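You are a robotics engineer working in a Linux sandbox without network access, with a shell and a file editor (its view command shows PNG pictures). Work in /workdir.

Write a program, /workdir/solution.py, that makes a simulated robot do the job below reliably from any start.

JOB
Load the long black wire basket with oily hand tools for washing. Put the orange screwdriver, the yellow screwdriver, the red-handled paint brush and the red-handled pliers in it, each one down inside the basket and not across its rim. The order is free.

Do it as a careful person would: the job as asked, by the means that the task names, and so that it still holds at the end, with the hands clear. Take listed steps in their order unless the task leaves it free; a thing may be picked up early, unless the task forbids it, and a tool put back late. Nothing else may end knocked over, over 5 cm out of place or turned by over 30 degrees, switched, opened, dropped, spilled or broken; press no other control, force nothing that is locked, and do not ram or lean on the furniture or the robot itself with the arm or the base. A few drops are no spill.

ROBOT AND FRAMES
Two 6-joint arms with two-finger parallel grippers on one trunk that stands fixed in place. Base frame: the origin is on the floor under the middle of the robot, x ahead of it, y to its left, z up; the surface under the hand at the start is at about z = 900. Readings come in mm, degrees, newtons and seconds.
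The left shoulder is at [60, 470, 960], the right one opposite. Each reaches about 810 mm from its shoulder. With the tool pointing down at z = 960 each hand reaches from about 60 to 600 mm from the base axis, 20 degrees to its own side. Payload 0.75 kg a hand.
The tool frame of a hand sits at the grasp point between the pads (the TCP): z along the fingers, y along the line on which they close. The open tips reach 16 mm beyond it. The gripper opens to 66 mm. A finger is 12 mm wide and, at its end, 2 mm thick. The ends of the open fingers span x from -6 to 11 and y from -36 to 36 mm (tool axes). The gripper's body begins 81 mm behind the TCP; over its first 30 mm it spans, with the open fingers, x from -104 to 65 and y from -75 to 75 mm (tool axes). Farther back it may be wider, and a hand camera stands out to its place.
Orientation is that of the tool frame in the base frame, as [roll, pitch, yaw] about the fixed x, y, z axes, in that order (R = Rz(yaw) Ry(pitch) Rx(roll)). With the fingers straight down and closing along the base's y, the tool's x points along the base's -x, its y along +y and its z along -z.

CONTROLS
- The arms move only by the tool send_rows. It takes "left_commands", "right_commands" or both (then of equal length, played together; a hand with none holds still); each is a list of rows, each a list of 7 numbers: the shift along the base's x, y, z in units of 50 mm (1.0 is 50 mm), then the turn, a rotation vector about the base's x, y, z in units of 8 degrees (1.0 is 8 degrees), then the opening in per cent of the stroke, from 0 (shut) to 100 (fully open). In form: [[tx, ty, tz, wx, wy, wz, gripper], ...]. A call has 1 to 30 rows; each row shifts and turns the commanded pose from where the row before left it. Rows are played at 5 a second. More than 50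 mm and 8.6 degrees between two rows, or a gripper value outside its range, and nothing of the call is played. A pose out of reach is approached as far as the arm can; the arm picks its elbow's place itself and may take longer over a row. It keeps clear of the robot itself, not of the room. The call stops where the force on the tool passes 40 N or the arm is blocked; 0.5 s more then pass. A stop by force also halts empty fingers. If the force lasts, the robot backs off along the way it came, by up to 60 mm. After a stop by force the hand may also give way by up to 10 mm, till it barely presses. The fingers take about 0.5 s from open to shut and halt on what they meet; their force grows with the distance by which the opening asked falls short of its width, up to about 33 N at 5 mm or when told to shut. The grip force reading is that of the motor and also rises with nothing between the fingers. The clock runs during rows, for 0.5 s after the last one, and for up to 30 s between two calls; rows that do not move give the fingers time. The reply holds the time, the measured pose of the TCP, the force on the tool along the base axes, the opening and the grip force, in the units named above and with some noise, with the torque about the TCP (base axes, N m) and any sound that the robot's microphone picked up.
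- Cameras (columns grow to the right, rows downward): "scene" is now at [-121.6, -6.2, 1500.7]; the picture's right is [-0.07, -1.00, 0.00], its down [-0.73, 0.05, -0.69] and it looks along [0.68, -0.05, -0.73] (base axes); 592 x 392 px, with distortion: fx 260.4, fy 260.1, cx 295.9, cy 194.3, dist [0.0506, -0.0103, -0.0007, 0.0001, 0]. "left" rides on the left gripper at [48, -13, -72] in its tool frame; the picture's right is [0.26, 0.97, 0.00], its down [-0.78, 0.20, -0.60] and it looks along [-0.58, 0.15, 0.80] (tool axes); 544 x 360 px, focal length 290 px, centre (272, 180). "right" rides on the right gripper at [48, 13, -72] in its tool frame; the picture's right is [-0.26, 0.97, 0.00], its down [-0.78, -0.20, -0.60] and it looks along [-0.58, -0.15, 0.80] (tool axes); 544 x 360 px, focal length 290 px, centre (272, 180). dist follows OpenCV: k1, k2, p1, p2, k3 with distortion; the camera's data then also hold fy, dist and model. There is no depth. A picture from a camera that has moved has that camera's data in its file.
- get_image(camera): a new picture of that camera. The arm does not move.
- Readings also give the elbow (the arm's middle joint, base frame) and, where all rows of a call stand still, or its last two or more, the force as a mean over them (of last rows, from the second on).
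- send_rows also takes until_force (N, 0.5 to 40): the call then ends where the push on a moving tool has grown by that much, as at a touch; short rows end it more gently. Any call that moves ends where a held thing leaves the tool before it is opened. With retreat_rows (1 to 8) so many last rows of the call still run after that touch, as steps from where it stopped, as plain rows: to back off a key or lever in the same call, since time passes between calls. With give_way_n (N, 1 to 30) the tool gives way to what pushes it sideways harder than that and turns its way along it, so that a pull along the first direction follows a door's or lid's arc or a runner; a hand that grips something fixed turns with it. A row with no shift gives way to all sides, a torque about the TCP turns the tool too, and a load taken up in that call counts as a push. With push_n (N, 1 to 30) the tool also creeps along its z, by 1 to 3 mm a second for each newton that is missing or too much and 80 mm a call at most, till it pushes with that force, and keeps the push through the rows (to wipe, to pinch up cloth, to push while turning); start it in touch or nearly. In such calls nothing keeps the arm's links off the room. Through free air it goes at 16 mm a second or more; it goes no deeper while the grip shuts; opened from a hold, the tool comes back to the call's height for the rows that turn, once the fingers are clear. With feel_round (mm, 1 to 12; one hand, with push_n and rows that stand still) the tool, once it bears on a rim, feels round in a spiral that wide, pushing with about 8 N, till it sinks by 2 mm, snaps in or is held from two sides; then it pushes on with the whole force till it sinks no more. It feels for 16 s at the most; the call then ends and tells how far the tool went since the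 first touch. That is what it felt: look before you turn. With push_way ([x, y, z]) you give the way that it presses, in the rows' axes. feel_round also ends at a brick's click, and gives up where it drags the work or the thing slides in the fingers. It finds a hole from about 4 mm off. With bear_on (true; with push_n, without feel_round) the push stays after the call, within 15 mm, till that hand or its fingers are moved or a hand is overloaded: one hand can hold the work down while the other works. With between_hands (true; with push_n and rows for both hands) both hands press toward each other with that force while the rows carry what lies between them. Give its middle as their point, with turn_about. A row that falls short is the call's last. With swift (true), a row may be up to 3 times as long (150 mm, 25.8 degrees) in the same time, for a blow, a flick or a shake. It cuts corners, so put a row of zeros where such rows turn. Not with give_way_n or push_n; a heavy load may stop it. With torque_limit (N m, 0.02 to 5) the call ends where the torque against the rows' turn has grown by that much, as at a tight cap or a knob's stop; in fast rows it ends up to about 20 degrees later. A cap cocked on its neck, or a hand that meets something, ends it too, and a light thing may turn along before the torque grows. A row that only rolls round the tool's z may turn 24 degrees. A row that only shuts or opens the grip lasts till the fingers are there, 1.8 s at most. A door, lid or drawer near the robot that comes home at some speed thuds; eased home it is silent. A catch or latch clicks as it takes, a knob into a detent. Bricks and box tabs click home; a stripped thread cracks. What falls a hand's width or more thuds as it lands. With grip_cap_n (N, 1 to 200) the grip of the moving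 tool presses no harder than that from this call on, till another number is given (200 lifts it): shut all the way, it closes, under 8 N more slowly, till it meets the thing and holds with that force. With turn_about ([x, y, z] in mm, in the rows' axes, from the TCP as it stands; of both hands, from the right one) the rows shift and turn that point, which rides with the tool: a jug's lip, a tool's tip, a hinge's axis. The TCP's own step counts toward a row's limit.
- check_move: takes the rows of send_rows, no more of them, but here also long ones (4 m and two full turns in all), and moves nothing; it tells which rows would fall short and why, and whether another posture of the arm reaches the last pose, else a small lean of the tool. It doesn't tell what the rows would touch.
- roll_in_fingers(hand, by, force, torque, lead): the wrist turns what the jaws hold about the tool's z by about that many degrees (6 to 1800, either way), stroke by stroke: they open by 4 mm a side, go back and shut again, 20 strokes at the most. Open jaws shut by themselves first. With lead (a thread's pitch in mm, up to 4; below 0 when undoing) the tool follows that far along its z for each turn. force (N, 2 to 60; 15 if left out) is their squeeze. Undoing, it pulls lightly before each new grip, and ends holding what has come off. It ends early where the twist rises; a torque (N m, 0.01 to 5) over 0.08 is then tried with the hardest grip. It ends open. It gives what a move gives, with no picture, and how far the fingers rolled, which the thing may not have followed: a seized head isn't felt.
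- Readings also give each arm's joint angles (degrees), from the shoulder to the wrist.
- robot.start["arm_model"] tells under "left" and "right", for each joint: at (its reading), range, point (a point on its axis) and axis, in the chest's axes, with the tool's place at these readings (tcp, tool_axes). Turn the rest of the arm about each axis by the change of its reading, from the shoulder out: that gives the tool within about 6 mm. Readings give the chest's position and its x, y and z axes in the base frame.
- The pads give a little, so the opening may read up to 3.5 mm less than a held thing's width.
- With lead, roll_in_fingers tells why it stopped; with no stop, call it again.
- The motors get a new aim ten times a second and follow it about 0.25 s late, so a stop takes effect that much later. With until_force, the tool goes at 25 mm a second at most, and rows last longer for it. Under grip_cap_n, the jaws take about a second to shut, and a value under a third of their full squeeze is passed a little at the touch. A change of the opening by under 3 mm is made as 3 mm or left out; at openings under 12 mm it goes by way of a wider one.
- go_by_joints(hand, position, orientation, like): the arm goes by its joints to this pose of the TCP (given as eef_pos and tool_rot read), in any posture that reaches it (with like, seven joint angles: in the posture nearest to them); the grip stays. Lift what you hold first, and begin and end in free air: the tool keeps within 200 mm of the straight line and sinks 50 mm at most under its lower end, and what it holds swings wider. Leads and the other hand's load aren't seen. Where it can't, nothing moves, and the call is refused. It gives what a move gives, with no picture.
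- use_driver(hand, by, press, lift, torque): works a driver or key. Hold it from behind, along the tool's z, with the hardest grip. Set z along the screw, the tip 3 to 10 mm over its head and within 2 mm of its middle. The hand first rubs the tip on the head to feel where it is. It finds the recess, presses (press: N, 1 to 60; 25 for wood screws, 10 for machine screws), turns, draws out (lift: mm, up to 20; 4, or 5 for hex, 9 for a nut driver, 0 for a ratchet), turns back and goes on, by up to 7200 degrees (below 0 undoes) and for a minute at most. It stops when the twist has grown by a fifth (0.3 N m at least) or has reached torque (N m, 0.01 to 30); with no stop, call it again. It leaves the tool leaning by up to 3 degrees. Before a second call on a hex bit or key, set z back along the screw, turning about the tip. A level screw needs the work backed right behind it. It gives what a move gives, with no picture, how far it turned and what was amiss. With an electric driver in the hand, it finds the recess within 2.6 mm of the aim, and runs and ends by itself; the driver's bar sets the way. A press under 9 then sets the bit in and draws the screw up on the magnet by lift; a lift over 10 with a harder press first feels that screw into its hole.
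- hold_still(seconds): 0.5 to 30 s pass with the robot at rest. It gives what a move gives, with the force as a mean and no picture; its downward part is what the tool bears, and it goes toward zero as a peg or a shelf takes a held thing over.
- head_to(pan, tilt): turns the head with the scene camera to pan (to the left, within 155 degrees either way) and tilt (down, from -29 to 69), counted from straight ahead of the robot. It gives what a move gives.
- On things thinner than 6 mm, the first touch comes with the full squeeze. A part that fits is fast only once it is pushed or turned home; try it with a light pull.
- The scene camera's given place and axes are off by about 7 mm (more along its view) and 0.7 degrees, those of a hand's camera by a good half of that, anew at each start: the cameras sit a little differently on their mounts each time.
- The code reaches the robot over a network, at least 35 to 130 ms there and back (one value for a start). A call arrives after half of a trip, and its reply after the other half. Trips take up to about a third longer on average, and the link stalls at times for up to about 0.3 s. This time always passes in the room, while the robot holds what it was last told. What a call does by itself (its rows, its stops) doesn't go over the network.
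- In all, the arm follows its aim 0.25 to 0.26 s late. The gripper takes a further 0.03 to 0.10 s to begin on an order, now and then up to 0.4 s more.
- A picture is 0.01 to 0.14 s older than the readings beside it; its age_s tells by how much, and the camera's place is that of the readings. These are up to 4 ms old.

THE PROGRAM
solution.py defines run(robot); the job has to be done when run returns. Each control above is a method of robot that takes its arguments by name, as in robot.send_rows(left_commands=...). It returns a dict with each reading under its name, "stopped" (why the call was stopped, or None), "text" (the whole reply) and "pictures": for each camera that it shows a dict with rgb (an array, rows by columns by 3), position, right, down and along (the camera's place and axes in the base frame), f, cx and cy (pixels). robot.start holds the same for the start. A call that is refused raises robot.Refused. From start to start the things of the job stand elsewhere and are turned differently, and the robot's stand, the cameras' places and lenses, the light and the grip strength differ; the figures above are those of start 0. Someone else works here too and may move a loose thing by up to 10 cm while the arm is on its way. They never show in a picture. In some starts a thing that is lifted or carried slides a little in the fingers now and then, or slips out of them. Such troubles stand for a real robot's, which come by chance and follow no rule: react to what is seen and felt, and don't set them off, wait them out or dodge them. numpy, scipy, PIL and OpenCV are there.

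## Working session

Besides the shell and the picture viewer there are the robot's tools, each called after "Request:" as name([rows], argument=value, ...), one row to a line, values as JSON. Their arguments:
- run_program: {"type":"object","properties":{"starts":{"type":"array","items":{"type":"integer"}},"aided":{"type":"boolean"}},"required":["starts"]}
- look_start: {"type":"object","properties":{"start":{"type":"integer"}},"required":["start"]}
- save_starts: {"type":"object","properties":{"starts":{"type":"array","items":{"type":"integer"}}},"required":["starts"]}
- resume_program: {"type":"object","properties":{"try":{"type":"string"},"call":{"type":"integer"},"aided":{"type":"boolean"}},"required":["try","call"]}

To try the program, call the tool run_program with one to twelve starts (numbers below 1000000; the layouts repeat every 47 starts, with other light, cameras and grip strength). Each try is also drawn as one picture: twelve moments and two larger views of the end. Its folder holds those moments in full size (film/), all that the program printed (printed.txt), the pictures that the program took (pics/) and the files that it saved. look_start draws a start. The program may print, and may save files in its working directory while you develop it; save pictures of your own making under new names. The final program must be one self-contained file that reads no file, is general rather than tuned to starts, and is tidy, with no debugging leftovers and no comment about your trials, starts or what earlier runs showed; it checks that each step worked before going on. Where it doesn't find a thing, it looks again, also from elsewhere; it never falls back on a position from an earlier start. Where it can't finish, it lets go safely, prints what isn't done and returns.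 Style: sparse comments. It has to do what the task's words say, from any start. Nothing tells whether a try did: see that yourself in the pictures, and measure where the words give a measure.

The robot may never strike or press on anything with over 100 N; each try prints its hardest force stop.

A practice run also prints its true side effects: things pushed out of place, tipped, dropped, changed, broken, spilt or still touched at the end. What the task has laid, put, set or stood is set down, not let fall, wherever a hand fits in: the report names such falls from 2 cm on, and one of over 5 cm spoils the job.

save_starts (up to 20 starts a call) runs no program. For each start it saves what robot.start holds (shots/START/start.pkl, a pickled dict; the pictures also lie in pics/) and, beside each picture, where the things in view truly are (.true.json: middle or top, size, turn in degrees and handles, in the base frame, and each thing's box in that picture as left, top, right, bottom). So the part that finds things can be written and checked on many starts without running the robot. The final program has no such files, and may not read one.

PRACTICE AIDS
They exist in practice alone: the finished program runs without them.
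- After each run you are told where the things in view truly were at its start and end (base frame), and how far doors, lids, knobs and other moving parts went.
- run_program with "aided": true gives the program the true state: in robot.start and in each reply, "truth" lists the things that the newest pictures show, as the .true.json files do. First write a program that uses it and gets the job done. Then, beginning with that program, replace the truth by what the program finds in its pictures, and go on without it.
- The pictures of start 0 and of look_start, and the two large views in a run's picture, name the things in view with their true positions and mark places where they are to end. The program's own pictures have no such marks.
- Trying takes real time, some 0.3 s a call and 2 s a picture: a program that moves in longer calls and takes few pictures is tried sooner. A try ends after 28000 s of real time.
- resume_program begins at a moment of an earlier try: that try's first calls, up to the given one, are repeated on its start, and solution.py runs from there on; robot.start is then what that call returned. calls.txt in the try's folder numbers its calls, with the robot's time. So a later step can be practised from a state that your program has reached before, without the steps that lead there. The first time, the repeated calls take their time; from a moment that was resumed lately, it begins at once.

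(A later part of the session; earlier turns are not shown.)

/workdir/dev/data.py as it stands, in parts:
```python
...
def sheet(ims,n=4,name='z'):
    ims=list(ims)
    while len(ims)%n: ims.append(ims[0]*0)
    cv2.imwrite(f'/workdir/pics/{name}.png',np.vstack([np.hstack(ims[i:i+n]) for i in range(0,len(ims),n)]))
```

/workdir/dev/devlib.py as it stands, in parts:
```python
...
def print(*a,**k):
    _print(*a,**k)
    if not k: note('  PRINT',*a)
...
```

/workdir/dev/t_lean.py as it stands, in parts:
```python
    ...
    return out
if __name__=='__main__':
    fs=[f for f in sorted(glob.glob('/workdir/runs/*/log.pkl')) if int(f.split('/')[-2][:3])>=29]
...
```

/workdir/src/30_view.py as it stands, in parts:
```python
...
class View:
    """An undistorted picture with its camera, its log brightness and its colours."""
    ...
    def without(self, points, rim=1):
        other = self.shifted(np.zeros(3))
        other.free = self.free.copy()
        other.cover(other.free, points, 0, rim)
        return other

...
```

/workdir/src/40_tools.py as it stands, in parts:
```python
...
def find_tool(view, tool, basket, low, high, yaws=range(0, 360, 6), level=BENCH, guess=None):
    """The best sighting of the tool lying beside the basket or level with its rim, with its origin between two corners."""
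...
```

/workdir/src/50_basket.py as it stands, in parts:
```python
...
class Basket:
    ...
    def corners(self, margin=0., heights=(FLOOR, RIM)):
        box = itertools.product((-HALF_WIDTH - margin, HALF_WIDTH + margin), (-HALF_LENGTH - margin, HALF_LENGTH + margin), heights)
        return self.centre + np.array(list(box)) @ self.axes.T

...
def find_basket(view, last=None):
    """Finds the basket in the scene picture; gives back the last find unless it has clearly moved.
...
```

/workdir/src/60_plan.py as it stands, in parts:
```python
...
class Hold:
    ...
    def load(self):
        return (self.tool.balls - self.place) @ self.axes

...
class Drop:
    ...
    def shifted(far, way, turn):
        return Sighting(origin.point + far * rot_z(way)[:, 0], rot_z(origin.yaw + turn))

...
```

```bash
cd /workdir && cat src/40_tools.py
```

```text
# ---------------------------------------------------------------- the tools


def symmetric(*profile):
    half = np.array(profile, float)
    return np.vstack([half, half[::-1] * [1, -1]])


def bent_rod(*profile):
    rod = np.array(profile, float)
    tangent = np.gradient(rod[:, :2], axis=0)
    side = tangent[:, ::-1] * [-1, 1] / np.linalg.norm(tangent, axis=1, keepdims=True) * rod[:, 2:]
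    return np.vstack([rod[:, :2] + side, (rod[:, :2] - side)[::-1]])


def outline(polygons, spacing):
    """Evenly spaced points round the polygons, with their outward normals."""
    points, normals = [], []
    for polygon in polygons:
        loop = np.vstack([polygon, polygon[:1]])
        way = np.r_[0, np.cumsum(np.linalg.norm(np.diff(loop, axis=0), axis=1))]
        at = lambda s: np.stack([np.interp(s % way[-1], way, loop[:, i]) for i in range(2)], -1)
        s = np.arange(0, way[-1], spacing)
        tangent = at(s + 1.5) - at(s - 1.5)
        sense = np.sign(cv2.contourArea(polygon.astype(np.float32), True))
        points.append(at(s))
        normals.append(sense * tangent[:, ::-1] * [1, -1] / np.linalg.norm(tangent, axis=1, keepdims=True))
    return tuple(np.pad(np.vstack(a), ((0, 0), (0, 1))) for a in (points, normals))


@dataclass(eq=False)
class Tool:
    """Shape of a tool, with x along it toward its working end and the origin at its neck or pivot."""
    name: str
    hues: tuple
    saturation: float
    handle: list
    blade: np.ndarray
    height: float  # of its axis over the bench
    roundness: float
    grips: list  # best first: x, y, direction and width of the part to take, and whether the tool can be carried by it
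    lean: float  # the most that the fingers may lean across the handle and still hold it firmly
    balance: float  # x of its centre of mass
    roll: float = 4.  # how far it may roll between the fingers
    doubt: float = .08  # how much better a new pose in the hand has to fit than the old one
    slack: float = 21.  # how much wider than the handle the fingers open to take it
    striped: bool = False
    edgewise: bool = False

    def __eq__(self, other):
        return self.name == other.name

    def __hash__(self):
        return hash(self.name)

    def __post_init__(self):
        self.edge, self.normals = outline(self.handle, 3.)
        (handle, normals), (blade, _) = outline(self.handle, 12.), outline([self.blade], 12.)
        self.balls = np.vstack([handle - .9 * self.roundness * normals, blade])
        self.radii = np.r_[np.full(len(handle), self.roundness), np.full(len(blade), 1.)]
        self.area = sum(cv2.contourArea(p.astype(np.float32)) for p in self.handle)
        self.shells = [(outline([polygon], 12.)[0][:, None] + STAR * size).reshape(-1, 3)
                       for polygon, size in [(p, [3, 3, self.height]) for p in self.handle] + [(self.blade, 7)]]

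    def forms(self, grip):
        """The shapes it can take about the part to be gripped: a second handle may swing toward that one."""
        if len(self.handle) == 1:
            return [self]
        side = 1 if grip[1] < 0 else -1
        loose, still = self.handle[::side]
        return [replace(self, handle=[still, loose @ rot_z(side * angle)[:2, :2].T]) for angle in (0, 5, 10, 16, 22)]


PLIERS_GRIP = bent_rod((-36, 19.5, 5.5), (-50, 27, 6), (-65, 34, 6.3), (-80, 38.6, 6.5), (-100, 41.5, 6.5), (-120, 43.7, 6.3),
                       (-138, 45.7, 5.5), (-146, 46.5, 2))
ORANGE = Tool('orange screwdriver', (16, 36), .85,
              [symmetric((-95, 7), (-89, 13), (-81, 15.5), (-30, 15.5), (0, 10.3), (12, 13.5), (22, 14), (30, 11), (32, 5))],
              symmetric((36, 3.5), (160, 3.3)), height=17, roundness=13,
              grips=[(-2, 0, 0, 28, True), (-60, 0, 0, 31, False)], lean=30, balance=0)
YELLOW = Tool('yellow screwdriver', (49, 67), .65,
              [symmetric((-68, 6), (-65, 10.3), (-5, 10.5), (0, 8), (4, 10.5), (14, 10.5), (18, 6))],
              symmetric((24, 2.5), (139, 2.3)), height=12, roundness=10,
              grips=[(0, 0, 0, 20, True), (-45, 0, 0, 21, False)], lean=15, balance=5, doubt=.3, striped=True)
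BRUSH = Tool('paint brush', (-9, 9), .72,
             [symmetric((-75, 2), (-72, 8.5), (-65, 13.5), (-55, 15.3), (-40, 15.3), (-20, 12.2), (-2, 9.3), (7, 10), (20, 14.7),
                        (35, 20.8), (45, 22.7), (51, 23))],
             symmetric((56, 24.5), (145, 25)), height=9, roundness=4,
             grips=[(5, 0, 0, 23, True), (-47, 0, 0, 30, False), (72, 0, 0, 48, False)], lean=5, balance=35)
BRUSH.edge[BRUSH.edge[:, 0] > 50.5, 2] = 7  # the ferrule's border shows on the top face
BRUSH_ON_EDGE = replace(BRUSH, handle=[symmetric((-75, 2), (-71, 5.5), (-60, 7), (-45, 7), (-10, 5.8), (15, 5.8), (51, 6.3))],
                        blade=symmetric((95, 7), (145, 7.5)), height=24, grips=[(25, 0, 0, 13, True)], lean=8, edgewise=True)
BRUSH_ON_EDGE.edge[:, 2] = np.interp(BRUSH_ON_EDGE.edge[:, 0], (-75, -55, 0, 45), (0, 10, 5, 18))
BRUSH_ON_EDGE.balls, BRUSH_ON_EDGE.radii = BRUSH.balls @ rot_x(90), BRUSH.radii
BRUSH_ON_EDGE.shells = [shell @ rot_x(90) for shell in BRUSH.shells]
PLIERS = Tool('pliers', (-9, 9), .65, [PLIERS_GRIP, PLIERS_GRIP * [1, -1]],
              symmetric((-33, 24), (-6, 9.5), (8, 10), (72, 2)), height=7, roundness=6.5,
              grips=[(-44, -24, 29, 13, True), (-66, 35, -22, 13, True), (-44, 24, -29, 13, True), (2, 0, 0, 20, False)],
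              lean=8, balance=-30, roll=16, slack=19)
SCREWDRIVERS = {YELLOW, ORANGE}
TOOLS = YELLOW, ORANGE, BRUSH, PLIERS  # the short screwdriver first: on top of the others it could tip up on its end


@dataclass
class Sighting:
    point: np.ndarray
    axes: np.ndarray
    seen: float = 0.  # share of the handle's outline that is in view
    match: float = 0.  # how well that part of it follows a colour edge
    strain: float = 0.
    fill: float = 0.
    score: float = 0.
    level: float = BENCH  # of what it lies on
    upright: bool = False
    edgewise: bool = False

    @property
    def yaw(self):
        return wrap(bearing(self.axes[:, 1]) - 90)

    @property
    def clear(self):
        return self.match > .45 and self.seen > .15

    @property
    def plain(self):
        return self.match > .6 and self.seen > .7 and self.fill > .3

    def points(self, tool):
        return self.point + tool.balls @ self.axes.T

    def middle(self, tool):
        return self.point + self.axes @ tool.edge.mean(0)


def best_of(finds):
    return max(filter(None, finds), key=lambda find: find.score, default=None)


def stencil(tool, yaw, cell):
    """Masks of the handle and of a band round it, as seen from above."""
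    polygons = [np.pad(p, ((0, 0), (0, 1))) @ rot_z(yaw).T for p in tool.handle]
    low = np.vstack(polygons).min(0)[:2] - 14
    size = np.ceil((np.vstack(polygons).max(0)[:2] + 14 - low) / cell).astype(int)
    inside = np.zeros(size[::-1] * 4, np.float32)
    cv2.fillPoly(inside, [np.rint((p[:, :2] - low) / cell * 4).astype(np.int32) for p in polygons], 1)
    gap = cv2.distanceTransform((1 - inside).astype(np.uint8), cv2.DIST_L2, 3) * cell / 4
    band = ((gap > 3) & (gap < 13)).astype(np.float32)
    return [cv2.resize(a, tuple(size), interpolation=cv2.INTER_AREA) for a in (inside, band)], low + cell / 2


def candidates(view, tool, paint, low, high, yaws, level, cell=3.):
    xs, ys = (np.arange(low[i] - 150, high[i] + 150, cell) for i in range(2))
    grid = np.stack([*np.meshgrid(xs, ys), np.full((len(ys), len(xs)), level + tool.height)], -1)
    colour, free = view.sample(paint, grid), view.sample(view.free, grid)
    found = []
    for yaw in yaws:
        (inside, band), corner = stencil(tool, yaw, cell)
        table = cv2.matchTemplate(colour, 1.35 * inside - band, cv2.TM_CCORR) - .35 * cv2.matchTemplate(free, inside, cv2.TM_CCORR)
        x, y = xs[:table.shape[1]] - corner[0], ys[:table.shape[0]] - corner[1]
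        table[:, (x < low[0]) | (x > high[0])] = table[(y < low[1]) | (y > high[1])] = -1e9
        j, i = np.unravel_index(table.argmax(), table.shape)
        found.append((table[j, i] / inside.sum(), x[i], y[j], yaw))
    best = []
    for score, x, y, yaw in sorted(found, reverse=True):
        if score > .06 and all(abs(wrap(yaw - b[2])) > 40 for b in best):
            best.append((score, np.array([x, y, level + tool.height]), yaw))
    return best[:4]


def moved(pose, pivot, change):
    """The pose after a shift and a turn in the pivot's axes."""
    T = pivot[1] @ rotation(change[3:]) @ pivot[1].T
    return pivot[0] + pivot[1] @ change[:3] + T @ (pose[0] - pivot[0]), T @ pose[1]


def silhouette(view, tool, pose):
    X, n = pose[0] + tool.edge @ pose[1].T, tool.normals @ pose[1].T
    sight = (X - view.place) / np.linalg.norm(X - view.place, axis=1, keepdims=True)
    rim = n - sight * (n * sight).sum(1, keepdims=True)
    rim /= np.linalg.norm(rim, axis=1, keepdims=True)
    return X + tool.roundness * (rim - n), rim


def contrast(view, paint, points, across):
    """Fall of the colour across each of the points, and whether both sides are in view."""
    uv = view.project(np.array([points - across, points + across]))
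    seen = lookup(view.free, uv).min(0) > .99
    return -np.diff(lookup(paint, uv), axis=0)[0] * seen, seen


def fit_outline(view, tool, paint, pose, pivot, spread, start=np.zeros(6)):
    """Pulls the handle's outline onto the colour edge, by shifts and turns in the pivot's axes."""
    rim = lambda change: silhouette(view, tool, moved(pose, pivot, change))
    state, weight = np.array(start, float), np.array(spread, float) ** -2
    pixel = length(pose[0] - view.place) / view.f
    for reach in (7, 5, 4, 3, 2, 1.5):
        X, n = rim(state)
        d = np.linspace(-1, 1, 25) * max(reach, 1.5 * pixel)
        gap = max(1.2 * pixel, .8)
        step, _ = contrast(view, paint, X[:, None] + d[:, None] * n[:, None], gap * n[:, None])
        peak = np.maximum(step - .7 * step.max(1, keepdims=True), 0) * np.exp(-(d / d[-1]) ** 2)
        miss = (peak * d).sum(1) / (peak.sum(1) + 1e-6)
        J = np.stack([((rim(state + e * .1)[0] - X) * n).sum(1) * 10 for e in np.eye(6)], 1)
        w = ramp(step.max(1), .15, .5) / (1 + (miss / (.5 * d[-1])) ** 2) / (2 * gap) ** 2
        state += np.linalg.solve(J.T * w @ J + np.diag(weight), J.T @ (w * miss) - weight * state)

    X, n = rim(state)
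    step, seen = contrast(view, paint, X, max(3., 1.3 * pixel) * n)
    return Sighting(*moved(pose, pivot, state), seen.mean(), step.sum() / max(seen.sum(), 1), weight @ state ** 2)


def blade_evidence(view, tool, sighting):
    """Contrast along the bare part, which tells the tool's two ends apart."""
    points, normals = outline([tool.blade], 3.)
    quarters = [(side * normals[:, 1] > .7) & (half * (points[:, 0] - points[:, 0].mean()) > 0)
                for side in (-1, 1) for half in (-1, 1)]
    gap = max(2., length(sighting.point - view.place) / view.f)
    sides = points + np.array([-gap, gap])[:, None, None] * normals
    best = -1
    for yaw, aside in itertools.product(np.arange(-6, 6.1), (-2, 0, 2)):
        X = sighting.point + (sides + [0, aside, tool.height * tool.edgewise]) @ (sighting.axes @ rot_z(yaw)).T
        seen = view.sample(view.free, X).min(0) > .99
        step = np.clip(np.diff(view.sample(view.light, X), axis=0)[0], -.25, .25) * seen
        best = max(best, (sum(abs(step[q].sum()) for q in quarters) / .25 - .4 * seen.sum()) / max(seen.sum(), 20))
    return best


def stripe_evidence(view, tool, sighting):
    """How much stronger the colour is at the plain neck of a striped handle than toward its butt."""
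    spots = np.array([[x, 9 * np.sin(a), 9 * np.cos(a)] for x in np.linspace(-4, 4, 5) for a in np.linspace(-.9, .9, 15)])
    X = sighting.point + np.array([spots, spots - [50, 0, 0]]) @ sighting.axes.T
    if not tool.striped or view.sample(view.free, X).min() < .99:
        return 0.
    neck, butt = view.sample(view.hsv[..., 1] * view.hsv[..., 2], X).mean(1)
    return np.clip((neck - butt) / max(neck, butt, 30), -.35, .35)


def likelihood(view, tool, s):
    right_way_round = .5 * blade_evidence(view, tool, s) + 1.2 * stripe_evidence(view, tool, s)
    return s.seen ** .5 * (s.match - .25) + right_way_round - .005 * s.strain


def find_tool(view, tool, basket, low, high, yaws=range(0, 360, 6), level=BENCH, guess=None):
    """The best sighting of the tool lying beside the basket or level with its rim, with its origin between two corners."""
    paint = view.paint(tool, np.r_[(low + high) / 2, level])
    rise, slope = (4., 3.) if view.hand else (1., .3)
    leads = candidates(view, tool, paint, low, high, yaws, level)
    if guess and leads and guess.edgewise == tool.edgewise:
        leads.append((leads[0][0], guess.point, guess.yaw))
    found = []
    for fill, point, yaw in leads:
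        s = fit_outline(view, tool, paint, (point, rot_z(yaw)), (point, np.eye(3)), (30, 30, rise, slope, slope, 20))
        s.fill, s.level, s.edgewise = fill, level, tool.edgewise
        s.score = fill + likelihood(view, tool, s) - (level == BENCH) * basket.encloses(s.points(tool), -20).mean()
        found.append(s)
    return best_of(found)


def find_standing(view, tool, near):
    """The best sighting of a round tool that stands on its butt near a point."""
    point, axes = np.r_[near[:2], BENCH - tool.edge[:, 0].min()], rot_z(bearing(near - view.place)) @ rot_y(-90)
    paint = view.paint(tool, point)
    points = point + np.array(list(itertools.product(range(-140, 141, 5), range(-140, 141, 5), [0])))
    X, n = silhouette(view, tool, (point, axes))
    step, seen = contrast(view, paint, X - point + points[:, None], 5 * n)
    point = points[(step - .25 * seen).sum(1).argmax()]
    s = fit_outline(view, tool, paint, (point, axes), (point, np.eye(3)), (20, 20, 4, 2, 2, 1))
    s.score, s.upright = likelihood(view, tool, s), True
    return s


def find_in_hand(view, tool, pose, way):
    """The best sighting of the held tool, which may have slid, swung or rolled from that pose; way is that of the gripped part."""
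    tcp, R = view.hand
    paint = view.paint(tool, tcp)
    along = pose[1] @ rot_z(way)[:, 0]
    across = np.cross(along, R[:, 1])
    across /= length(across)
    pivot = tcp, np.array([along, np.cross(across, along), across]).T
    spread = np.array([10, 2, 4, tool.roll, 16, 3])
    merit = lambda seen, match, strain: seen ** .5 * (match - .3) - .006 * strain

    slides = np.array(list(itertools.product(range(-30, 31, 6), [0], (-5, 0, 5))))
    starts = []
    for roll, swing in itertools.product(np.arange(-2.5, 2.6, .5) * tool.roll if tool.roll > 8 else [0], range(-90, 91, 6)):
        changes = np.c_[slides, np.tile([roll, swing, 0], (len(slides), 1))]
        X, n = silhouette(view, tool, moved(pose, pivot, np.array([0, 0, 0, roll, swing, 0])))
        step, seen = contrast(view, paint, X + (slides @ pivot[1].T)[:, None], 4.5 * n)
        merits = merit(seen.mean(1), step.sum(1) / np.maximum(seen.sum(1), 1), ((changes / spread) ** 2).sum(1))
        starts.append((merits.max(), changes[merits.argmax()]))
    starts.sort(key=lambda start: -start[0])
    found = [fit_outline(view, tool, paint, pose, pivot, spread, change) for _, change in starts[:6]]
    stayed = fit_outline(view, tool, paint, pose, pivot, spread / 3)
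    for s in found + [stayed]:
        s.score = merit(s.seen, s.match, s.strain) + tool.doubt * (s is stayed and s.match > .35) * ramp(s.strain, 8, 3)
    return best_of(found + [stayed])
```

```bash
cd /workdir && python3 - <<'E'
import sys,cv2,numpy as np
sys.path.insert(0,'/workdir/dev'); from data import sheet
d='runs/058_start41/pics/'
ims=[]
for n in ['270_scene','273_scene','274_right','276_scene','279_scene','280_right','284_scene','285_right','336_scene','341_left','343_scene','368_right']:
    im=cv2.imread(d+n+'.png')
    if 'scene' in n: im=im[40:240,230:532]
    im=cv2.resize(im,(500,331),interpolation=cv2.INTER_CUBIC); cv2.putText(im,n,(4,322),0,.7,(0,255,255),2); ims.append(im)
sheet(ims,3)
E
```

```text
(no output)
```

View /workdir/pics/z.png

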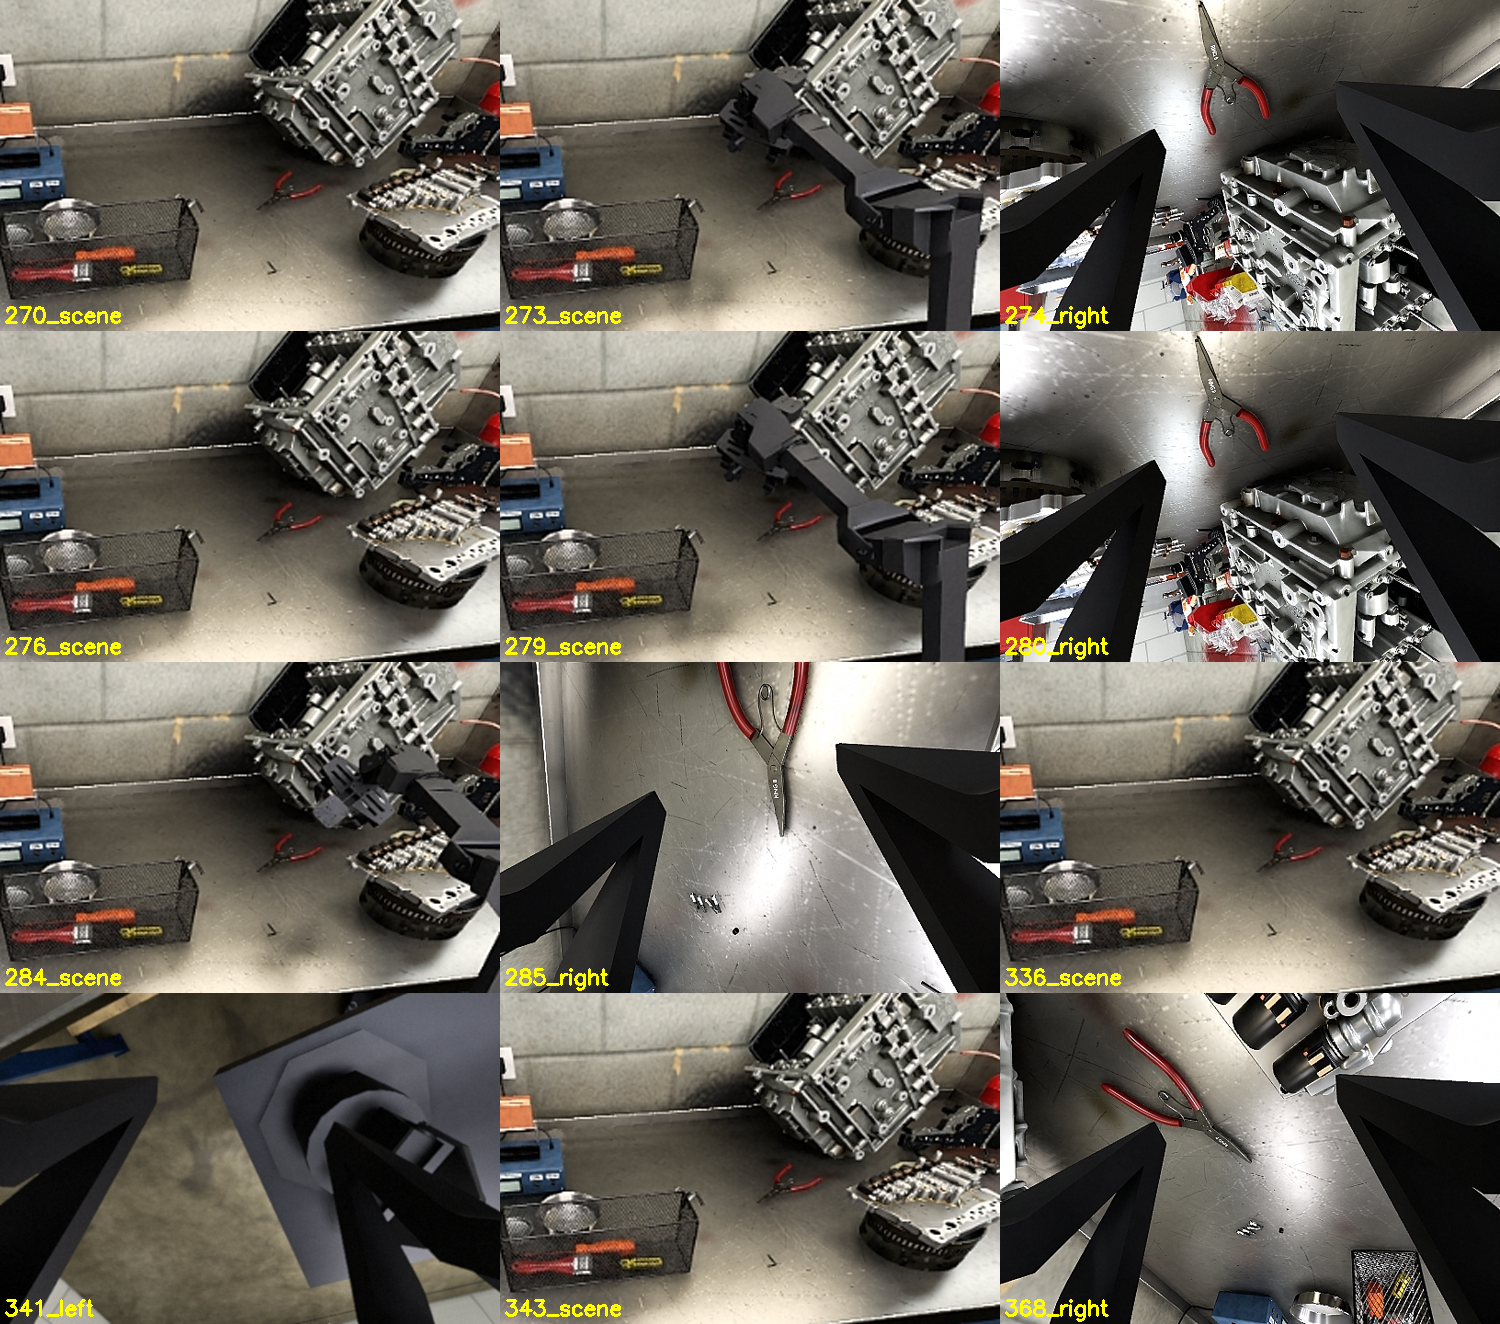

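```bash
cd /workdir && cat src/30_view.py && cat dev/data.py && ls dev
```

```text
# ---------------------------------------------------------------- pictures

# Outline of one finger as its hand camera sees it, in tool axes; y counts from the pad.
FINGER = np.array([[14.4, 20.7, -21.6], [7.2, .9, 18.], [-2.5, .4, 16.7], [-19.1, 5., -26.6]])


def lookup(image, uv):
    flat = uv.reshape(-1, uv.shape[-2], 2).clip(-50, 5000).astype(np.float32)
    return cv2.remap(image, flat[..., 0], flat[..., 1], cv2.INTER_LINEAR).reshape(uv.shape[:-1])


class View:
    """An undistorted picture with its camera, its log brightness and its colours."""

    def __init__(self, picture):
        self.f, self.centre = picture['f'], np.array([picture['cx'], picture['cy']])
        self.place = np.array(picture['position'], float)
        self.axes = Rotation.from_matrix(np.array([picture['right'], picture['down'], picture['along']], float).T).as_matrix()
        rgb = np.array(picture['rgb'], np.float32)
        self.free = np.ones(rgb.shape[:2], np.float32)
        self.hand = None  # the pose of the hand that carries the camera
        if 'dist' in picture:
            K = np.array([[self.f, 0, self.centre[0]], [0, picture['fy'], self.centre[1]], [0, 0, 1]])
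            square = K.copy()
            square[1, 1] = self.f
            rgb, self.free = (cv2.undistort(a, K, np.array(picture['dist'], float), None, square) for a in (rgb, self.free))
        self.light = np.log(rgb.mean(2) + 25)
        top = rgb.max(2)
        grey = (top > 60) & (top < 235) & (top - rgb.min(2) < .4 * top)
        if grey.sum() > 500:
            rgb /= np.median(rgb[grey] / rgb[grey].mean(1, keepdims=True), 0)
        self.hsv = cv2.cvtColor(cv2.GaussianBlur(rgb, (0, 0), .6), cv2.COLOR_RGB2HSV)

    def pixels_in(self, size, point):
        return int(size * self.f / length(point - self.place)) | 1

    def paint(self, tool, near):
        """How surely each pixel has the colour of the tool's handle, from 0 to 1."""
        h, s, v = self.hsv.transpose(2, 0, 1)
        off = np.maximum(tool.hues[0] - wrap(h), wrap(h) - tool.hues[1])
        sure = (ramp(off, 8, 0) * ramp(s / tool.saturation, .35, .8) * ramp(s * v, 10, 28)).astype(np.float32)
        return cv2.morphologyEx(sure, cv2.MORPH_CLOSE, np.ones((max(3, self.pixels_in(6, near)),) * 2)) * self.free

    def shifted(self, shift, turn=np.zeros(3), about=np.zeros(3)):
        other = object.__new__(View)
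        T = rotation(turn)
        other.__dict__.update(self.__dict__, axes=T @ self.axes, place=about + shift + T @ (self.place - about))
        return other

    def without(self, points, rim=1):
        other = self.shifted(np.zeros(3))
        other.free = self.free.copy()
        other.cover(other.free, points, 0, rim)
        return other

    def project(self, points):
        c = (points - self.place) @ self.axes
        return c[..., :2] / np.maximum(c[..., 2:], 1e-3) * self.f + self.centre

    def sample(self, image, points):
        return lookup(image, self.project(points))

    def cover(self, image, points, value, rim=1):
        """Paints the convex hull of the points into an image."""
        points = points[(points - self.place) @ self.axes[:, 2] > 20]
        if len(points):
            hull = cv2.convexHull(self.project(points).clip(-3000, 3000).astype(np.int32))
            cv2.fillConvexPoly(image, hull, value)
            cv2.polylines(image, [hull], True, value, rim)


class HandCamera:
    """Takes pictures and finds, from the fingers in them, how the camera sits on its mount."""
    SHIFTS = np.stack(np.meshgrid(*[np.arange(-9, 9.1, .75)] * 2, np.arange(-12, 12.1, 1.5)), -1).reshape(-1, 3)

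    def __init__(self, arm):
        self.arm = arm
        view = View(arm.robot.start['pictures'][arm.hand])
        self.place, self.axes = (view.place - arm.p) @ arm.R, arm.R.T @ view.axes
        self.votes = -.02 * (self.SHIFTS ** 2).sum(1)
        self.first = self.study(view, True)

    def fingers(self):
        return [(FINGER + [0, self.arm.opening / 2, 0]) * [1, side, 1] for side in (-1, 1)]

    def pixels(self, view, points, shift):
        c = (points - self.place - shift) @ self.axes
        return c[..., :2] / c[..., 2:] * view.f + view.centre

    def calibrate(self, view):
        light = cv2.GaussianBlur(view.light, (0, 0), 1.)
        for outline in self.fingers():
            inner = self.pixels(view, outline, 0).mean(0)
            for a, b, n in zip(outline, outline[1:], (12, 5, 12)):
                points = a + np.linspace(.1, .9, n)[:, None] * (b - a)
                uv = self.pixels(view, points, 0)
                out = (uv[-1] - uv[0])[::-1] * [1, -1]
                out *= 1.5 * np.sign(out @ (uv[0] - inner)) / length(out)
                uv = self.pixels(view, points, self.SHIFTS[:, None])
                self.votes += np.clip(lookup(light, uv + out) - lookup(light, uv - out), -.3, .9).sum(1)

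    def look(self, empty=True):
        return self.study(View(self.arm.robot.get_image(camera=self.arm.hand)['pictures'][self.arm.hand]), empty)

    def study(self, view, empty):
        if empty:
            self.calibrate(view)
        shift = self.SHIFTS[self.votes.argmax()]
        for outline in self.fingers():
            uv = self.pixels(view, outline, shift)
            wedge = np.array([uv[1] + 6 * (uv[0] - uv[1]), uv[1], uv[2], uv[2] + 6 * (uv[3] - uv[2])]).astype(np.int32)
            cv2.fillPoly(view.free, [wedge], 0)
            cv2.polylines(view.free, [wedge], True, 0, 9)
        R = view.axes @ self.axes.T
        view.hand = view.place - R @ self.place, R
        return view.shifted(R @ shift)

import pickle,glob,numpy as np,cv2
def pics(run):
    for f in sorted(glob.glob(f'/workdir/runs/{run}_*/log.pkl')):
        s=int(f.split('start')[1].split('/')[0])
        for e in pickle.load(open(f,'rb')):
            if e[0]=='pic': yield (s,)+e[1:]
def sheet(ims,n=4,name='z'):
    ims=list(ims)
    while len(ims)%n: ims.append(ims[0]*0)
    cv2.imwrite(f'/workdir/pics/{name}.png',np.vstack([np.hstack(ims[i:i+n]) for i in range(0,len(ims),n)]))
bE.npy
bcases.pkl
bdata.py
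bench.pkl
brief.sh
c_bench.py
common.py
data.py
devlib.py
dir_hand.pkl
dir_scene.pkl
e_close.py
e_collect.py
e_margin.py
e_pliers.py
e_short.py
e_slip.py
e_tilt.py
ed.py
final_v1.py
final_v2.py
final_v3.py
fit_finger.py
hang.py
held.pkl
held3.pkl
hook.py
jerr.py
kin.py
lib.py
logsheet.py
mk_held.py
ortho.py
probe_lib.py
rect.py
rel.pkl
replay.py
res.pkl
seq.py
show.py
stand.py
t_215.py
t_215b.py
t_215c.py
t_215d.py
t_b107.py
t_bask.py
t_bask2.py
t_bask3.py
t_bprof.py
t_busy.py
t_carve.py
t_centre.py
t_clutter.py
t_creep.py
t_desync.py
t_dir.py
t_drop.py
t_drop2.py
t_edge.py
t_edge2.py
t_edge3.py
t_end.py
t_fin.py
t_fit.py
t_hand.py
t_heap.py
t_heap2.py
t_held.py
t_held2.py
t_held3.py
t_high.py
t_j5.py
t_last.py
t_leads.py
t_lean.py
t_look.py
t_moved.py
t_near.py
t_opts.py
t_oshape.py
t_paint.py
t_path.py
t_plan.py
t_rect.py
t_rel.py
t_relay.py
t_rim.py
t_rival.py
t_scene.py
t_shape.py
t_shift.py
t_slip.py
t_speck.py
t_stand.py
t_swing.py
t_tmpl.py
t_tools.py
t_ystrip.py
tab2.py
tip.py
vis.py
ycases.pkl
```

```bash
cd /workdir && sed -n 1,150p src/50_basket.py
```

```text
# ---------------------------------------------------------------- the basket

HALF_WIDTH, HALF_LENGTH, RIM, FLOOR = 48.5, 183., 1033., 902.  # to the middle of its wires


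@dataclass
class Basket:
    centre: np.ndarray
    yaw: float
    score: float = 0.

    @property
    def axes(self):
        return rot_z(self.yaw)

    def local(self, points):
        return (points - self.centre) @ self.axes

    def corners(self, margin=0., heights=(FLOOR, RIM)):
        box = itertools.product((-HALF_WIDTH - margin, HALF_WIDTH + margin), (-HALF_LENGTH - margin, HALF_LENGTH + margin), heights)
        return self.centre + np.array(list(box)) @ self.axes.T

    def wires(self):
        """Middle, direction, crosswise direction, half length and thickness of the long and then the short frame wires."""
        x, y, _ = self.axes.T
        return [(self.centre + side * out * across + z * UP, along, across, half, thickness)
                for along, across, half, out in ((y, x, HALF_LENGTH, HALF_WIDTH), (x, y, HALF_WIDTH, HALF_LENGTH))
                for z, thickness in ((RIM, 5.), (FLOOR, 3.5)) for side in (-1, 1)]

    def encloses(self, points, margin=0.):
        local = np.abs(self.local(points))
        return (local[..., 0] < HALF_WIDTH + margin) & (local[..., 1] < HALF_LENGTH + margin)

    def grid(self, z, across, along, margin=0.):
        xs, ys = (np.linspace(-half - margin, half + margin, n) for half, n in ((HALF_WIDTH, across), (HALF_LENGTH, along)))
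        return self.centre + np.array(list(itertools.product(xs, ys, [z]))) @ self.axes.T

    def clearance(self, points):
        """Least distance of the points from the box round the basket and from the hooks at its ends; below 0 inside."""
        boxes = np.array([[HALF_WIDTH + 3, HALF_LENGTH + 3, RIM + 4], [18, HALF_LENGTH + 36, RIM + 13]])
        beyond = np.abs(self.local(points))[:, None] - boxes
        return (np.linalg.norm(np.maximum(beyond, 0), axis=-1) + np.minimum(beyond.max(-1), 0)).min()


def outline_fits(view, middle, shifts, yaws, gap):
    """For each yaw, the place near the middle where the basket's outline best parts dark mesh from lighter ground.
    The shifts are along x, along y and up the line of sight."""
    W, L = HALF_WIDTH + 2, HALF_LENGTH + 2
    hull = np.array([[-W, -L, FLOOR], [-W, L, FLOOR], [-W, L, RIM], [W, L, RIM + 2], [W, -L, RIM + 2], [-W, -L, RIM],
                     [-W, -L, FLOOR]])
    counts = (20, 8, 6, 16, 6, 8)
    points = np.vstack([a + np.linspace(.06, .94, n)[:, None] * (b - a) for a, b, n in zip(hull, hull[1:], counts)])
    along = np.repeat(np.diff(hull, axis=0), counts, 0)
    sight = view.place - middle - UP * (FLOOR + RIM) / 2
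    centres = middle + np.array(list(itertools.product(*shifts))) @ [[1, 0, 0], [0, 1, 0], sight / sight[2]]
    light = cv2.GaussianBlur(view.light, (0, 0), gap / 2)
    for yaw in yaws:
        X = centres[:, None] + points @ rot_z(yaw).T
        uv = view.project(X)
        out = (view.project(X + .01 * along @ rot_z(yaw).T) - uv)[..., ::-1] * [1, -1]
        out *= gap / np.linalg.norm(out, axis=-1, keepdims=True)
        step = np.clip(lookup(light, uv + out) - lookup(light, uv - .7 * out), -.3, .45)
        score = (step * (lookup(view.free, uv + out) > .99)).mean(1) / .45
        yield Basket(centres[score.argmax()], yaw, score.max())


def find_basket(view, last=None):
    """Finds the basket in the scene picture; gives back the last find unless it has clearly moved.
    At the first find its height is left free, and shows the camera's error."""
    if last is None:
        middle, span, heights = np.array([500, -40, 0]), (220, 300), np.array([-1, 0, 1])
    else:
        middle, span, heights = last.centre, (130, 130), np.zeros(1)
    near = np.arange(-3, 4)

    def refined(basket):
        for step, gap in ((4., 2.5), (2., 2.), (1., 1.5)):
            shifts = near * step, near * step, heights * 2.5 * step
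            basket = best_of(outline_fits(view, basket.centre, shifts, basket.yaw + near * step / 3, gap))
        return basket

    rough = outline_fits(view, middle, (*(np.arange(-s, s, 11.) for s in span), 17 * heights), np.arange(-32, 33, 4.), 3.5)
    best = best_of(map(refined, sorted(rough, key=lambda basket: -basket.score)[:4]))
    if last is not None:
        stayed = best_of(outline_fits(view, last.centre, (near * .7, near * .7, [0]), [last.yaw], 1.5))
        if stayed.score > .75 * best.score or best.score < .3:
            return last
    return best


def likeness(view, detail, earlier, basket):
    """Correlation of the fine detail in two scene pictures along the basket's outline."""
    hull = np.zeros_like(detail)
    view.cover(hull, basket.corners(), 1)
    band = (cv2.dilate(hull, np.ones((7, 7))) - cv2.erode(hull, np.ones((11, 11)))) * cv2.erode(view.free, np.ones((5, 5)))
    a, b = detail * band, earlier * band
    return (a * b).sum() / (length(a) * length(b) + 1e-9)


def leaning_out(view, earlier, basket):
    """Where something that the earlier scene picture lacks sticks out over the far rim, along the basket; or None."""
    change = view.light - earlier.light
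    change = np.abs(cv2.GaussianBlur(change, (0, 0), .7) - cv2.GaussianBlur(change, (0, 0), 5))
    change *= cv2.erode(view.without(basket.corners(4)).free * earlier.free, np.ones((3, 3)))
    ys = np.arange(-HALF_LENGTH, HALF_LENGTH, 2.)
    rods = np.array([[[HALF_WIDTH + .6 * t, slant * t, RIM + .8 * t] for t in range(14, 36, 3)]
                     for slant in np.arange(-1.5, 1.6, .15)])
    points = basket.centre + (rods + np.outer(ys, [0, 1, 0])[:, None, None]) @ basket.axes.T
    strength = view.sample(change, points).min(2).max(1)
    return ys[strength.argmax()] if strength.max() > .11 else None


def dark_lines(view, wire, reach, slope, keep):
    """Dark lines that run near a frame wire, each as its strength and two of its pixels."""
    middle, along, across, half, thickness = wire
    t = np.linspace(-half, half, 241)
    t = t[view.sample(view.free, middle + t[:, None] * along + np.linspace(-reach, reach, 9)[:, None, None] * across).max(0) > .5]
    if len(t) < 12:
        return []
    ends = middle + np.outer(t[[0, -1]], along)
    depth, s = (ends - view.place) @ view.axes[:, 2], np.linspace(0, 1, 100)
    t = t[0] + (t[-1] - t[0]) * s * depth[0] / (s * depth[0] + (1 - s) * depth[1])
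    points = middle + t[:, None] * along
    pixel = np.linalg.norm(points - view.place, axis=1) / view.f
    sight = view.place - middle - along * (along @ (view.place - middle))
    slant = length(sight) / max(abs(sight[2]), 1)
    d = np.arange(-reach - slope * half, reach + slope * half, .5)
    at = lambda image, offset: view.sample(image, points[:, None] + (d + slant * offset[:, None])[..., None] * across)
    outer, inner = thickness / 2 + 1.2 * pixel, np.maximum(thickness / 2 - 1.2 * pixel, 0)
    dip = sum(np.clip(at(view.light, side * outer) - at(view.light, side * inner), -.5, .5) for side in (-1, 1))
    dip *= (at(view.free, outer) > .99) & (at(view.free, -outer) > .99)

    pivot, slopes = np.median(t), np.arange(-slope, slope + 1e-6, 1.2 / (t[-1] - t[0]))
    columns = np.arange(len(d)) + np.rint(2 * np.outer(slopes, t - pivot)).astype(int)[..., None]
    lines = dip[np.arange(100)[:, None], columns.clip(0, len(d) - 1)]
    table = lines.mean(1) * length(np.diff(view.project(ends), axis=0)) * (np.abs(d) <= reach)
    found = []
    while len(found) < keep and table.max() > 6:
        i, j = np.unravel_index(table.argmax(), table.shape)
        total = np.cumsum(lines[i, :, j].clip(0))
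        span = t[np.searchsorted(total, total[-1] * np.array([.12, .88]))]
        aside = d[j] + slopes[i] * (span - pivot)
        found.append((table[i, j], view.project(middle + np.outer(span, along) + np.outer(aside, across))))
        table[:, np.abs(d - d[j]) < 2.5] = 0
    return found


def same_line(a, b):
    if a is None or b is None:
```

```bash
cd /workdir && cat > dev/t_41.py <<'E'
import sys,json,cv2,numpy as np
sys.path.insert(0,'/workdir')
import importlib, solution as S
def pic(d,n):
    c=json.load(open(f'/workdir/runs/{d}/pics/{n}.json')); c['rgb']=cv2.imread(f'/workdir/runs/{d}/pics/{n}.png')[...,::-1].copy(); return c
def show(s,t): return None if s is None else (s.point.round(0).tolist(),round(s.yaw),'seen %.2f match %.2f fill %.2f score %.2f strain %.1f'%(s.seen,s.match,s.fill,s.score,s.strain))
if __name__=='__main__':
    d='058_start41'
    b=S.find_basket(S.View(pic(d,'004_scene'))); print(b)
    for n in ['004_scene','201_scene','270_scene','276_scene','336_scene','337_scene','343_scene']:
        v=S.View(pic(d,n)).shifted(-b.centre*S.UP); bb=S.replace(b,centre=b.centre*[1,1,0]); v=v.without(bb.corners(-4))
        print(n)
        for t in (S.BRUSH,S.PLIERS):
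            print('  ',t.name,show(S.find_tool(v,t,bb,*S.AREA),t))
            print('     near',show(S.find_tool(v,t,bb,np.array([600,-720]),np.array([850,-480])),t))
E
python3 dev/t_41.py
```

```text
Basket(centre=array([508.87682634, -86.33983725,  -2.5       ]), yaw=np.float64(0.0), score=np.float32(0.69703317))
004_scene
   paint brush ([438.0, 353.0, 909.0], -88, 'seen 1.00 match 0.79 fill 0.79 score 1.34 strain 0.0')
     near ([775.0, -611.0, 909.0], 130, 'seen 1.00 match 0.75 fill 0.54 score 0.99 strain 0.0')
   pliers ([700.0, -569.0, 907.0], 124, 'seen 1.00 match 0.63 fill 0.35 score 0.78 strain 0.0')
     near ([701.0, -569.0, 907.0], 124, 'seen 1.00 match 0.62 fill 0.35 score 0.79 strain 0.0')
201_scene
   paint brush ([438.0, 353.0, 909.0], -88, 'seen 1.00 match 0.79 fill 0.79 score 1.34 strain 0.0')
     near ([774.0, -610.0, 909.0], 130, 'seen 1.00 match 0.75 fill 0.53 score 0.99 strain 0.1')
   pliers ([701.0, -569.0, 907.0], 124, 'seen 1.00 match 0.64 fill 0.36 score 0.81 strain 0.0')
     near ([701.0, -569.0, 907.0], 124, 'seen 1.00 match 0.63 fill 0.36 score 0.81 strain 0.0')
270_scene
   paint brush ([775.0, -610.0, 909.0], 130, 'seen 1.00 match 0.75 fill 0.54 score 1.00 strain 0.0')
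     near ([775.0, -610.0, 909.0], 130, 'seen 1.00 match 0.75 fill 0.54 score 1.00 strain 0.0')
   pliers ([700.0, -569.0, 907.0], 124, 'seen 1.00 match 0.64 fill 0.36 score 0.81 strain 0.0')
     near ([701.0, -569.0, 907.0], 124, 'seen 1.00 match 0.63 fill 0.36 score 0.81 strain 0.0')
276_scene
   paint brush ([775.0, -611.0, 909.0], 130, 'seen 1.00 match 0.75 fill 0.53 score 0.99 strain 0.0')
     near ([775.0, -611.0, 909.0], 130, 'seen 1.00 match 0.75 fill 0.53 score 0.99 strain 0.0')
   pliers ([701.0, -569.0, 907.0], 124, 'seen 1.00 match 0.64 fill 0.36 score 0.82 strain 0.1')
     near ([702.0, -569.0, 907.0], 124, 'seen 1.00 match 0.63 fill 0.36 score 0.82 strain 0.0')
336_scene
   paint brush ([774.0, -610.0, 909.0], 130, 'seen 1.00 match 0.75 fill 0.53 score 0.99 strain 0.0')
     near ([774.0, -610.0, 909.0], 130, 'seen 1.00 match 0.75 fill 0.53 score 0.99 strain 0.1')
   pliers ([700.0, -569.0, 907.0], 124, 'seen 1.00 match 0.63 fill 0.36 score 0.79 strain 0.0')
     near ([701.0, -569.0, 907.0], 124, 'seen 1.00 match 0.62 fill 0.36 score 0.79 strain 0.0')
337_scene
   paint brush ([775.0, -610.0, 909.0], 130, 'seen 1.00 match 0.75 fill 0.53 score 0.99 strain 0.0')
     near ([775.0, -610.0, 909.0], 130, 'seen 1.00 match 0.75 fill 0.53 score 0.99 strain 0.0')
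   pliers ([701.0, -569.0, 907.0], 124, 'seen 1.00 match 0.64 fill 0.36 score 0.81 strain 0.0')
     near ([701.0, -569.0, 907.0], 124, 'seen 1.00 match 0.63 fill 0.37 score 0.81 strain 0.0')
343_scene
   paint brush ([774.0, -610.0, 909.0], 130, 'seen 1.00 match 0.75 fill 0.53 score 0.98 strain 0.0')
     near ([774.0, -610.0, 909.0], 130, 'seen 1.00 match 0.75 fill 0.53 score 0.98 strain 0.1')
   pliers ([701.0, -569.0, 907.0], 124, 'seen 1.00 match 0.63 fill 0.36 score 0.80 strain 0.0')
     near ([702.0, -569.0, 907.0], 124, 'seen 1.00 match 0.63 fill 0.36 score 0.80 strain 0.0')
```

```bash
cd /workdir && ls shots | wc -l && ls shots | sort -n | tr '\n' ' ' && cat dev/t_rival.py && cat dev/common.py | head -50 && cat dev/devlib.py && nproc
```

```text
136
0 1 2 3 4 5 6 7 8 9 10 11 12 13 14 15 16 17 18 19 20 21 22 23 24 25 26 27 28 29 30 31 32 33 34 35 94 95 96 97 98 99 100 101 102 103 104 105 106 107 108 109 110 111 112 118 141 142 143 144 145 146 147 148 149 150 151 152 154 155 156 157 158 159 160 161 162 163 164 165 166 167 168 169 170 171 172 173 174 175 176 188 189 190 191 192 193 194 195 196 197 198 199 200 201 202 203 204 205 206 207 208 209 210 211 212 213 214 215 216 217 218 219 220 221 222 223 235 236 237 238 239 240 241 242 243 exec(open('/workdir/dev/lib.py').read())
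L=pickle.load(open('/workdir/runs/031_start115/log.pkl','rb'))
e=[e for e in L if e['n']==134][0]
v=View(e['pic']); v.free=e['free'].astype(np.float32)
b=Basket(np.array([444.,-77,0]),.7)
view=v.without(b.corners(-4))
for _ in range(4):
    seen=find_tool(view,BRUSH,*AREA); print('brush',seen.point,seen.yaw,seen.match,seen.fill,seen.score)
    middle=seen.middle(BRUSH)[:2]
    s=find_tool(view,PLIERS,middle-130,middle+130); print('  pliers',s.point,s.yaw,s.match,s.fill,s.score,length(s.middle(PLIERS)[:2]-middle))
    view=view.without(s.points(PLIERS),7)
import cv2,numpy as np,pickle,json
def load(s): return pickle.load(open(f'/workdir/shots/{s}/start.pkl','rb'))
def truth(s):
    T={}
    for c in ['scene','left','right']:
        for t in json.load(open(f'/workdir/shots/{s}/pics/000_{c}.true.json'))['things']:
            T.setdefault(t['name'],t)
    return T
def KD(p):
    K=np.array([[p['f'],0,p['cx']],[0,p.get('fy',p['f']),p['cy']],[0,0,1.]])
    return K,np.array(p.get('dist',np.zeros(5)),float)
def Rof(p): return np.array([p['right'],p['down'],p['along']],float)
def ray(p,uv):
    K,D=KD(p); uv=np.asarray(uv,float).reshape(-1,1,2)
    n=cv2.undistortPoints(uv,K,D).reshape(-1,2)
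    return np.c_[n,np.ones(len(n))]@Rof(p)
def onz(p,uv,z):
    r=ray(p,uv); o=np.array(p['position'])
    return o+r*((z-o[2])/r[:,2])[:,None]
def proj(p,X):
    K,D=KD(p); X=(np.asarray(X,float).reshape(-1,3)-np.array(p['position']))@Rof(p).T
    return cv2.projectPoints(X,np.zeros(3),np.zeros(3),K,D)[0].reshape(-1,2)


import re,pickle,time,traceback
np.set_printoptions(precision=1,suppress=True,linewidth=200)
LOG=[];TRUTH={};NOTES=open('notes.txt','w')
TNAME={'pliers':'ring pliers'}
def note(*a): print(*a,file=NOTES,flush=True)
class Spy:
    def __init__(s,robot): s.r=robot; s.start=robot.start; s.Refused=robot.Refused; s.n=0; s.t=0; s.take(robot.start)
    def take(s,r):
        s.t=r.get('t',s.t)
        for t in r.get('truth',[]): TRUTH[t['name']]=dict(t,t=s.t)
    def __getattr__(s,name):
        def call(**k):
            r=getattr(s.r,name)(**k); s.n+=1; s.take(r); s.last=r
            if name=='get_image': s.pic=r['pictures'][k['camera']]
            if 'out of reach' in r['text']: note('   SHORT call',s.n,[l[:200] for l in r['text'].split('\n') if 'out of reach' in l])
            if r.get('stopped'): note('   STOP call',s.n,re.sub(r'the force on the tool passed its limit|; the comm.*|.the readings.*','',r['stopped']),[(r[h+'_eef_pos'],r[h+'_ft_force'],int(stretch(h,np.array(r[h+'_eef_pos']),Rotation.from_euler('xyz',r[h+'_tool_rot'],degrees=True).as_matrix()))) for h in SIDE if h+'_commands' in k])
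            return r
        return call
def fmt(x):
    if isinstance(x,Sighting): return ('UP' if x.upright else '')+'S(%s %.0f seen %.2f m %.2f f %.2f st %.0f sc %.2f)'%(x.point.round(),x.yaw,x.seen,x.match,x.fill,x.strain,x.score)
    if isinstance(x,Hold):
        G=x.axes; return 'H(%s %s t%.0f l%.0f %s)'%(x.hand,x.tool.name[:3],-np.degrees(np.arcsin(G[2,0]/np.hypot(G[2,0],G[2,2]))),np.degrees(np.arcsin(G[2,1])),('+' if G[0,0]>0 else '-')+(' g%d'%x.tool.grips.index(x.grip) if len(x.tool.grips)>1 else '')+('' if x.firm else ' WEAK'))
    if isinstance(x,Drop): return 'D(c%.0f %s->%s z%s)'%(x.cost,x.hover[0].round(),x.release[0].round(),(x.release[1][:,2]*10).round())
    if isinstance(x,Basket): return 'B(%s %.1f %.2f)'%(x.centre[:2].round(),x.yaw,x.score)
    if isinstance(x,(tuple,list)): return ' '.join(map(fmt,x))
    if isinstance(x,View): return ''
    return str(x)
def truth_of(tool):
    t=TRUTH.get(TNAME.get(tool.name,tool.name))
    return t and 'T(%s yaw %.0f tilt %.0f z %s)'%(t['centre'],t['yaw'],t['tilt'],t['foot_top_z'])
CUR={}
def trace(owner,name,extra=None):
    f=getattr(owner,name) if owner else globals()[name]
    def g(*a,**k):
        for x in a:
            if isinstance(x,Hold): CUR['hold']=x
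        r=f(*a,**k); note('%3d %4.0fs'%(SPY.n,SPY.t),name,fmt(r) if r is not None else '-',extra(*a) if extra else ''); return r
    setattr(owner,name,g) if owner else globals().__setitem__(name,g)
_look=HandCamera.look
def _looklog(self,*a,**k):
    v=_look(self,*a,**k); A=self.arm
    LOG.append(dict(kind='hand',n=SPY.n,hand=A.hand,pose=A.pose,opening=A.opening,pic=SPY.pic,truth=dict(TRUTH),shift=self.SHIFTS[self.votes.argmax()],load=A.load.copy(),
                    hold=CUR.get('hold') and (CUR['hold'].tool.name,CUR['hold'].place,CUR['hold'].axes),basket=CUR.get('job') and (CUR['job'].basket.centre,CUR['job'].basket.yaw),by=traceback.extract_stack()[-2].name))
    return v
HandCamera.look=_looklog
_survey=Job.survey
def _surveylog(self,*a,**k):
    CUR['job']=self; b=self.basket; v=_survey(self,*a,**k)
    if b is not self.basket: note('%3d BASKET'%SPY.n,fmt(self.basket),TRUTH.get('mesh basket',{}).get('top'))
    LOG.append(dict(kind='scene',n=SPY.n,pic=SPY.pic,truth=dict(TRUTH),free=v.free>.5)); return v
Job.survey=_surveylog
arm_state=lambda A:'p%s op %.1f g%.0f F%s'%(A.p.round(),A.opening,SPY.last[A.hand+'_grip_force'],SPY.last[A.hand+'_ft_force'])
trace(None,'plan_pick',lambda t,s,*a:fmt(s)); trace(Job,'sight'); trace(Arm,'touch_down',lambda A,p,*a:arm_state(A)+' exp %.0f'%a[2])
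trace(Job,'grasp',lambda j,h,*a:arm_state(j.arms[h.hand])); trace(None,'fit_to_basket'); trace(None,'plan_relay'); trace(Job,'on_rim'); trace(Job,'search'); trace(Job,'shows_inside'); trace(Job,'set_down',lambda j,h,s:fmt(s)+' '+str(truth_of(h.tool)))
trace(Job,'inspect',lambda j,*a:fmt(j.basket)+' offset %s contents %s'%(j.offset,[int(x) for x in j.contents.values()])); trace(Job,'locate',lambda j,t:t.name+' '+str(truth_of(t))); trace(Job,'check_hold',lambda j,h:'m %.2f op %.1f '%(CUR['best'].match,j.arms[h.hand].opening)+'p%s '%j.arms[h.hand].p.round()+str(truth_of(h.tool)))
trace(Job,'put_in',lambda j,h,*a:fmt(CUR.get('drop'))+' '+str(truth_of(h.tool)))
trace(None,'leaning_out'); trace(None,'plan_stroke'); trace(Job,'tip_in',lambda j,t,e:str(truth_of(t)))
_pl=plan_lift
def plan_lift(hold,start,basket,clutter,edge):
    r=_pl(hold,start,basket,clutter,edge); note('%3d LIFT'%SPY.n,start[0].round(),'->',r[-1][0].round(),'straight',hold.lifted(start,159)[0].round(),'edge',edge); return r
_bo=best_of
def best_of(f): CUR['best']=_bo(f); return CUR['best']
_pd=plan_drop
def plan_drop(*a,**k): CUR['drop']=_pd(*a,**k); return CUR['drop']
_print=print
def print(*a,**k):
    _print(*a,**k)
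    if not k: note('  PRINT',*a)
_run=run
def run(robot):
    global SPY
    SPY=Spy(robot)
    try: _run(SPY)
    finally: pickle.dump(LOG,open('log.pkl','wb'))
2
```

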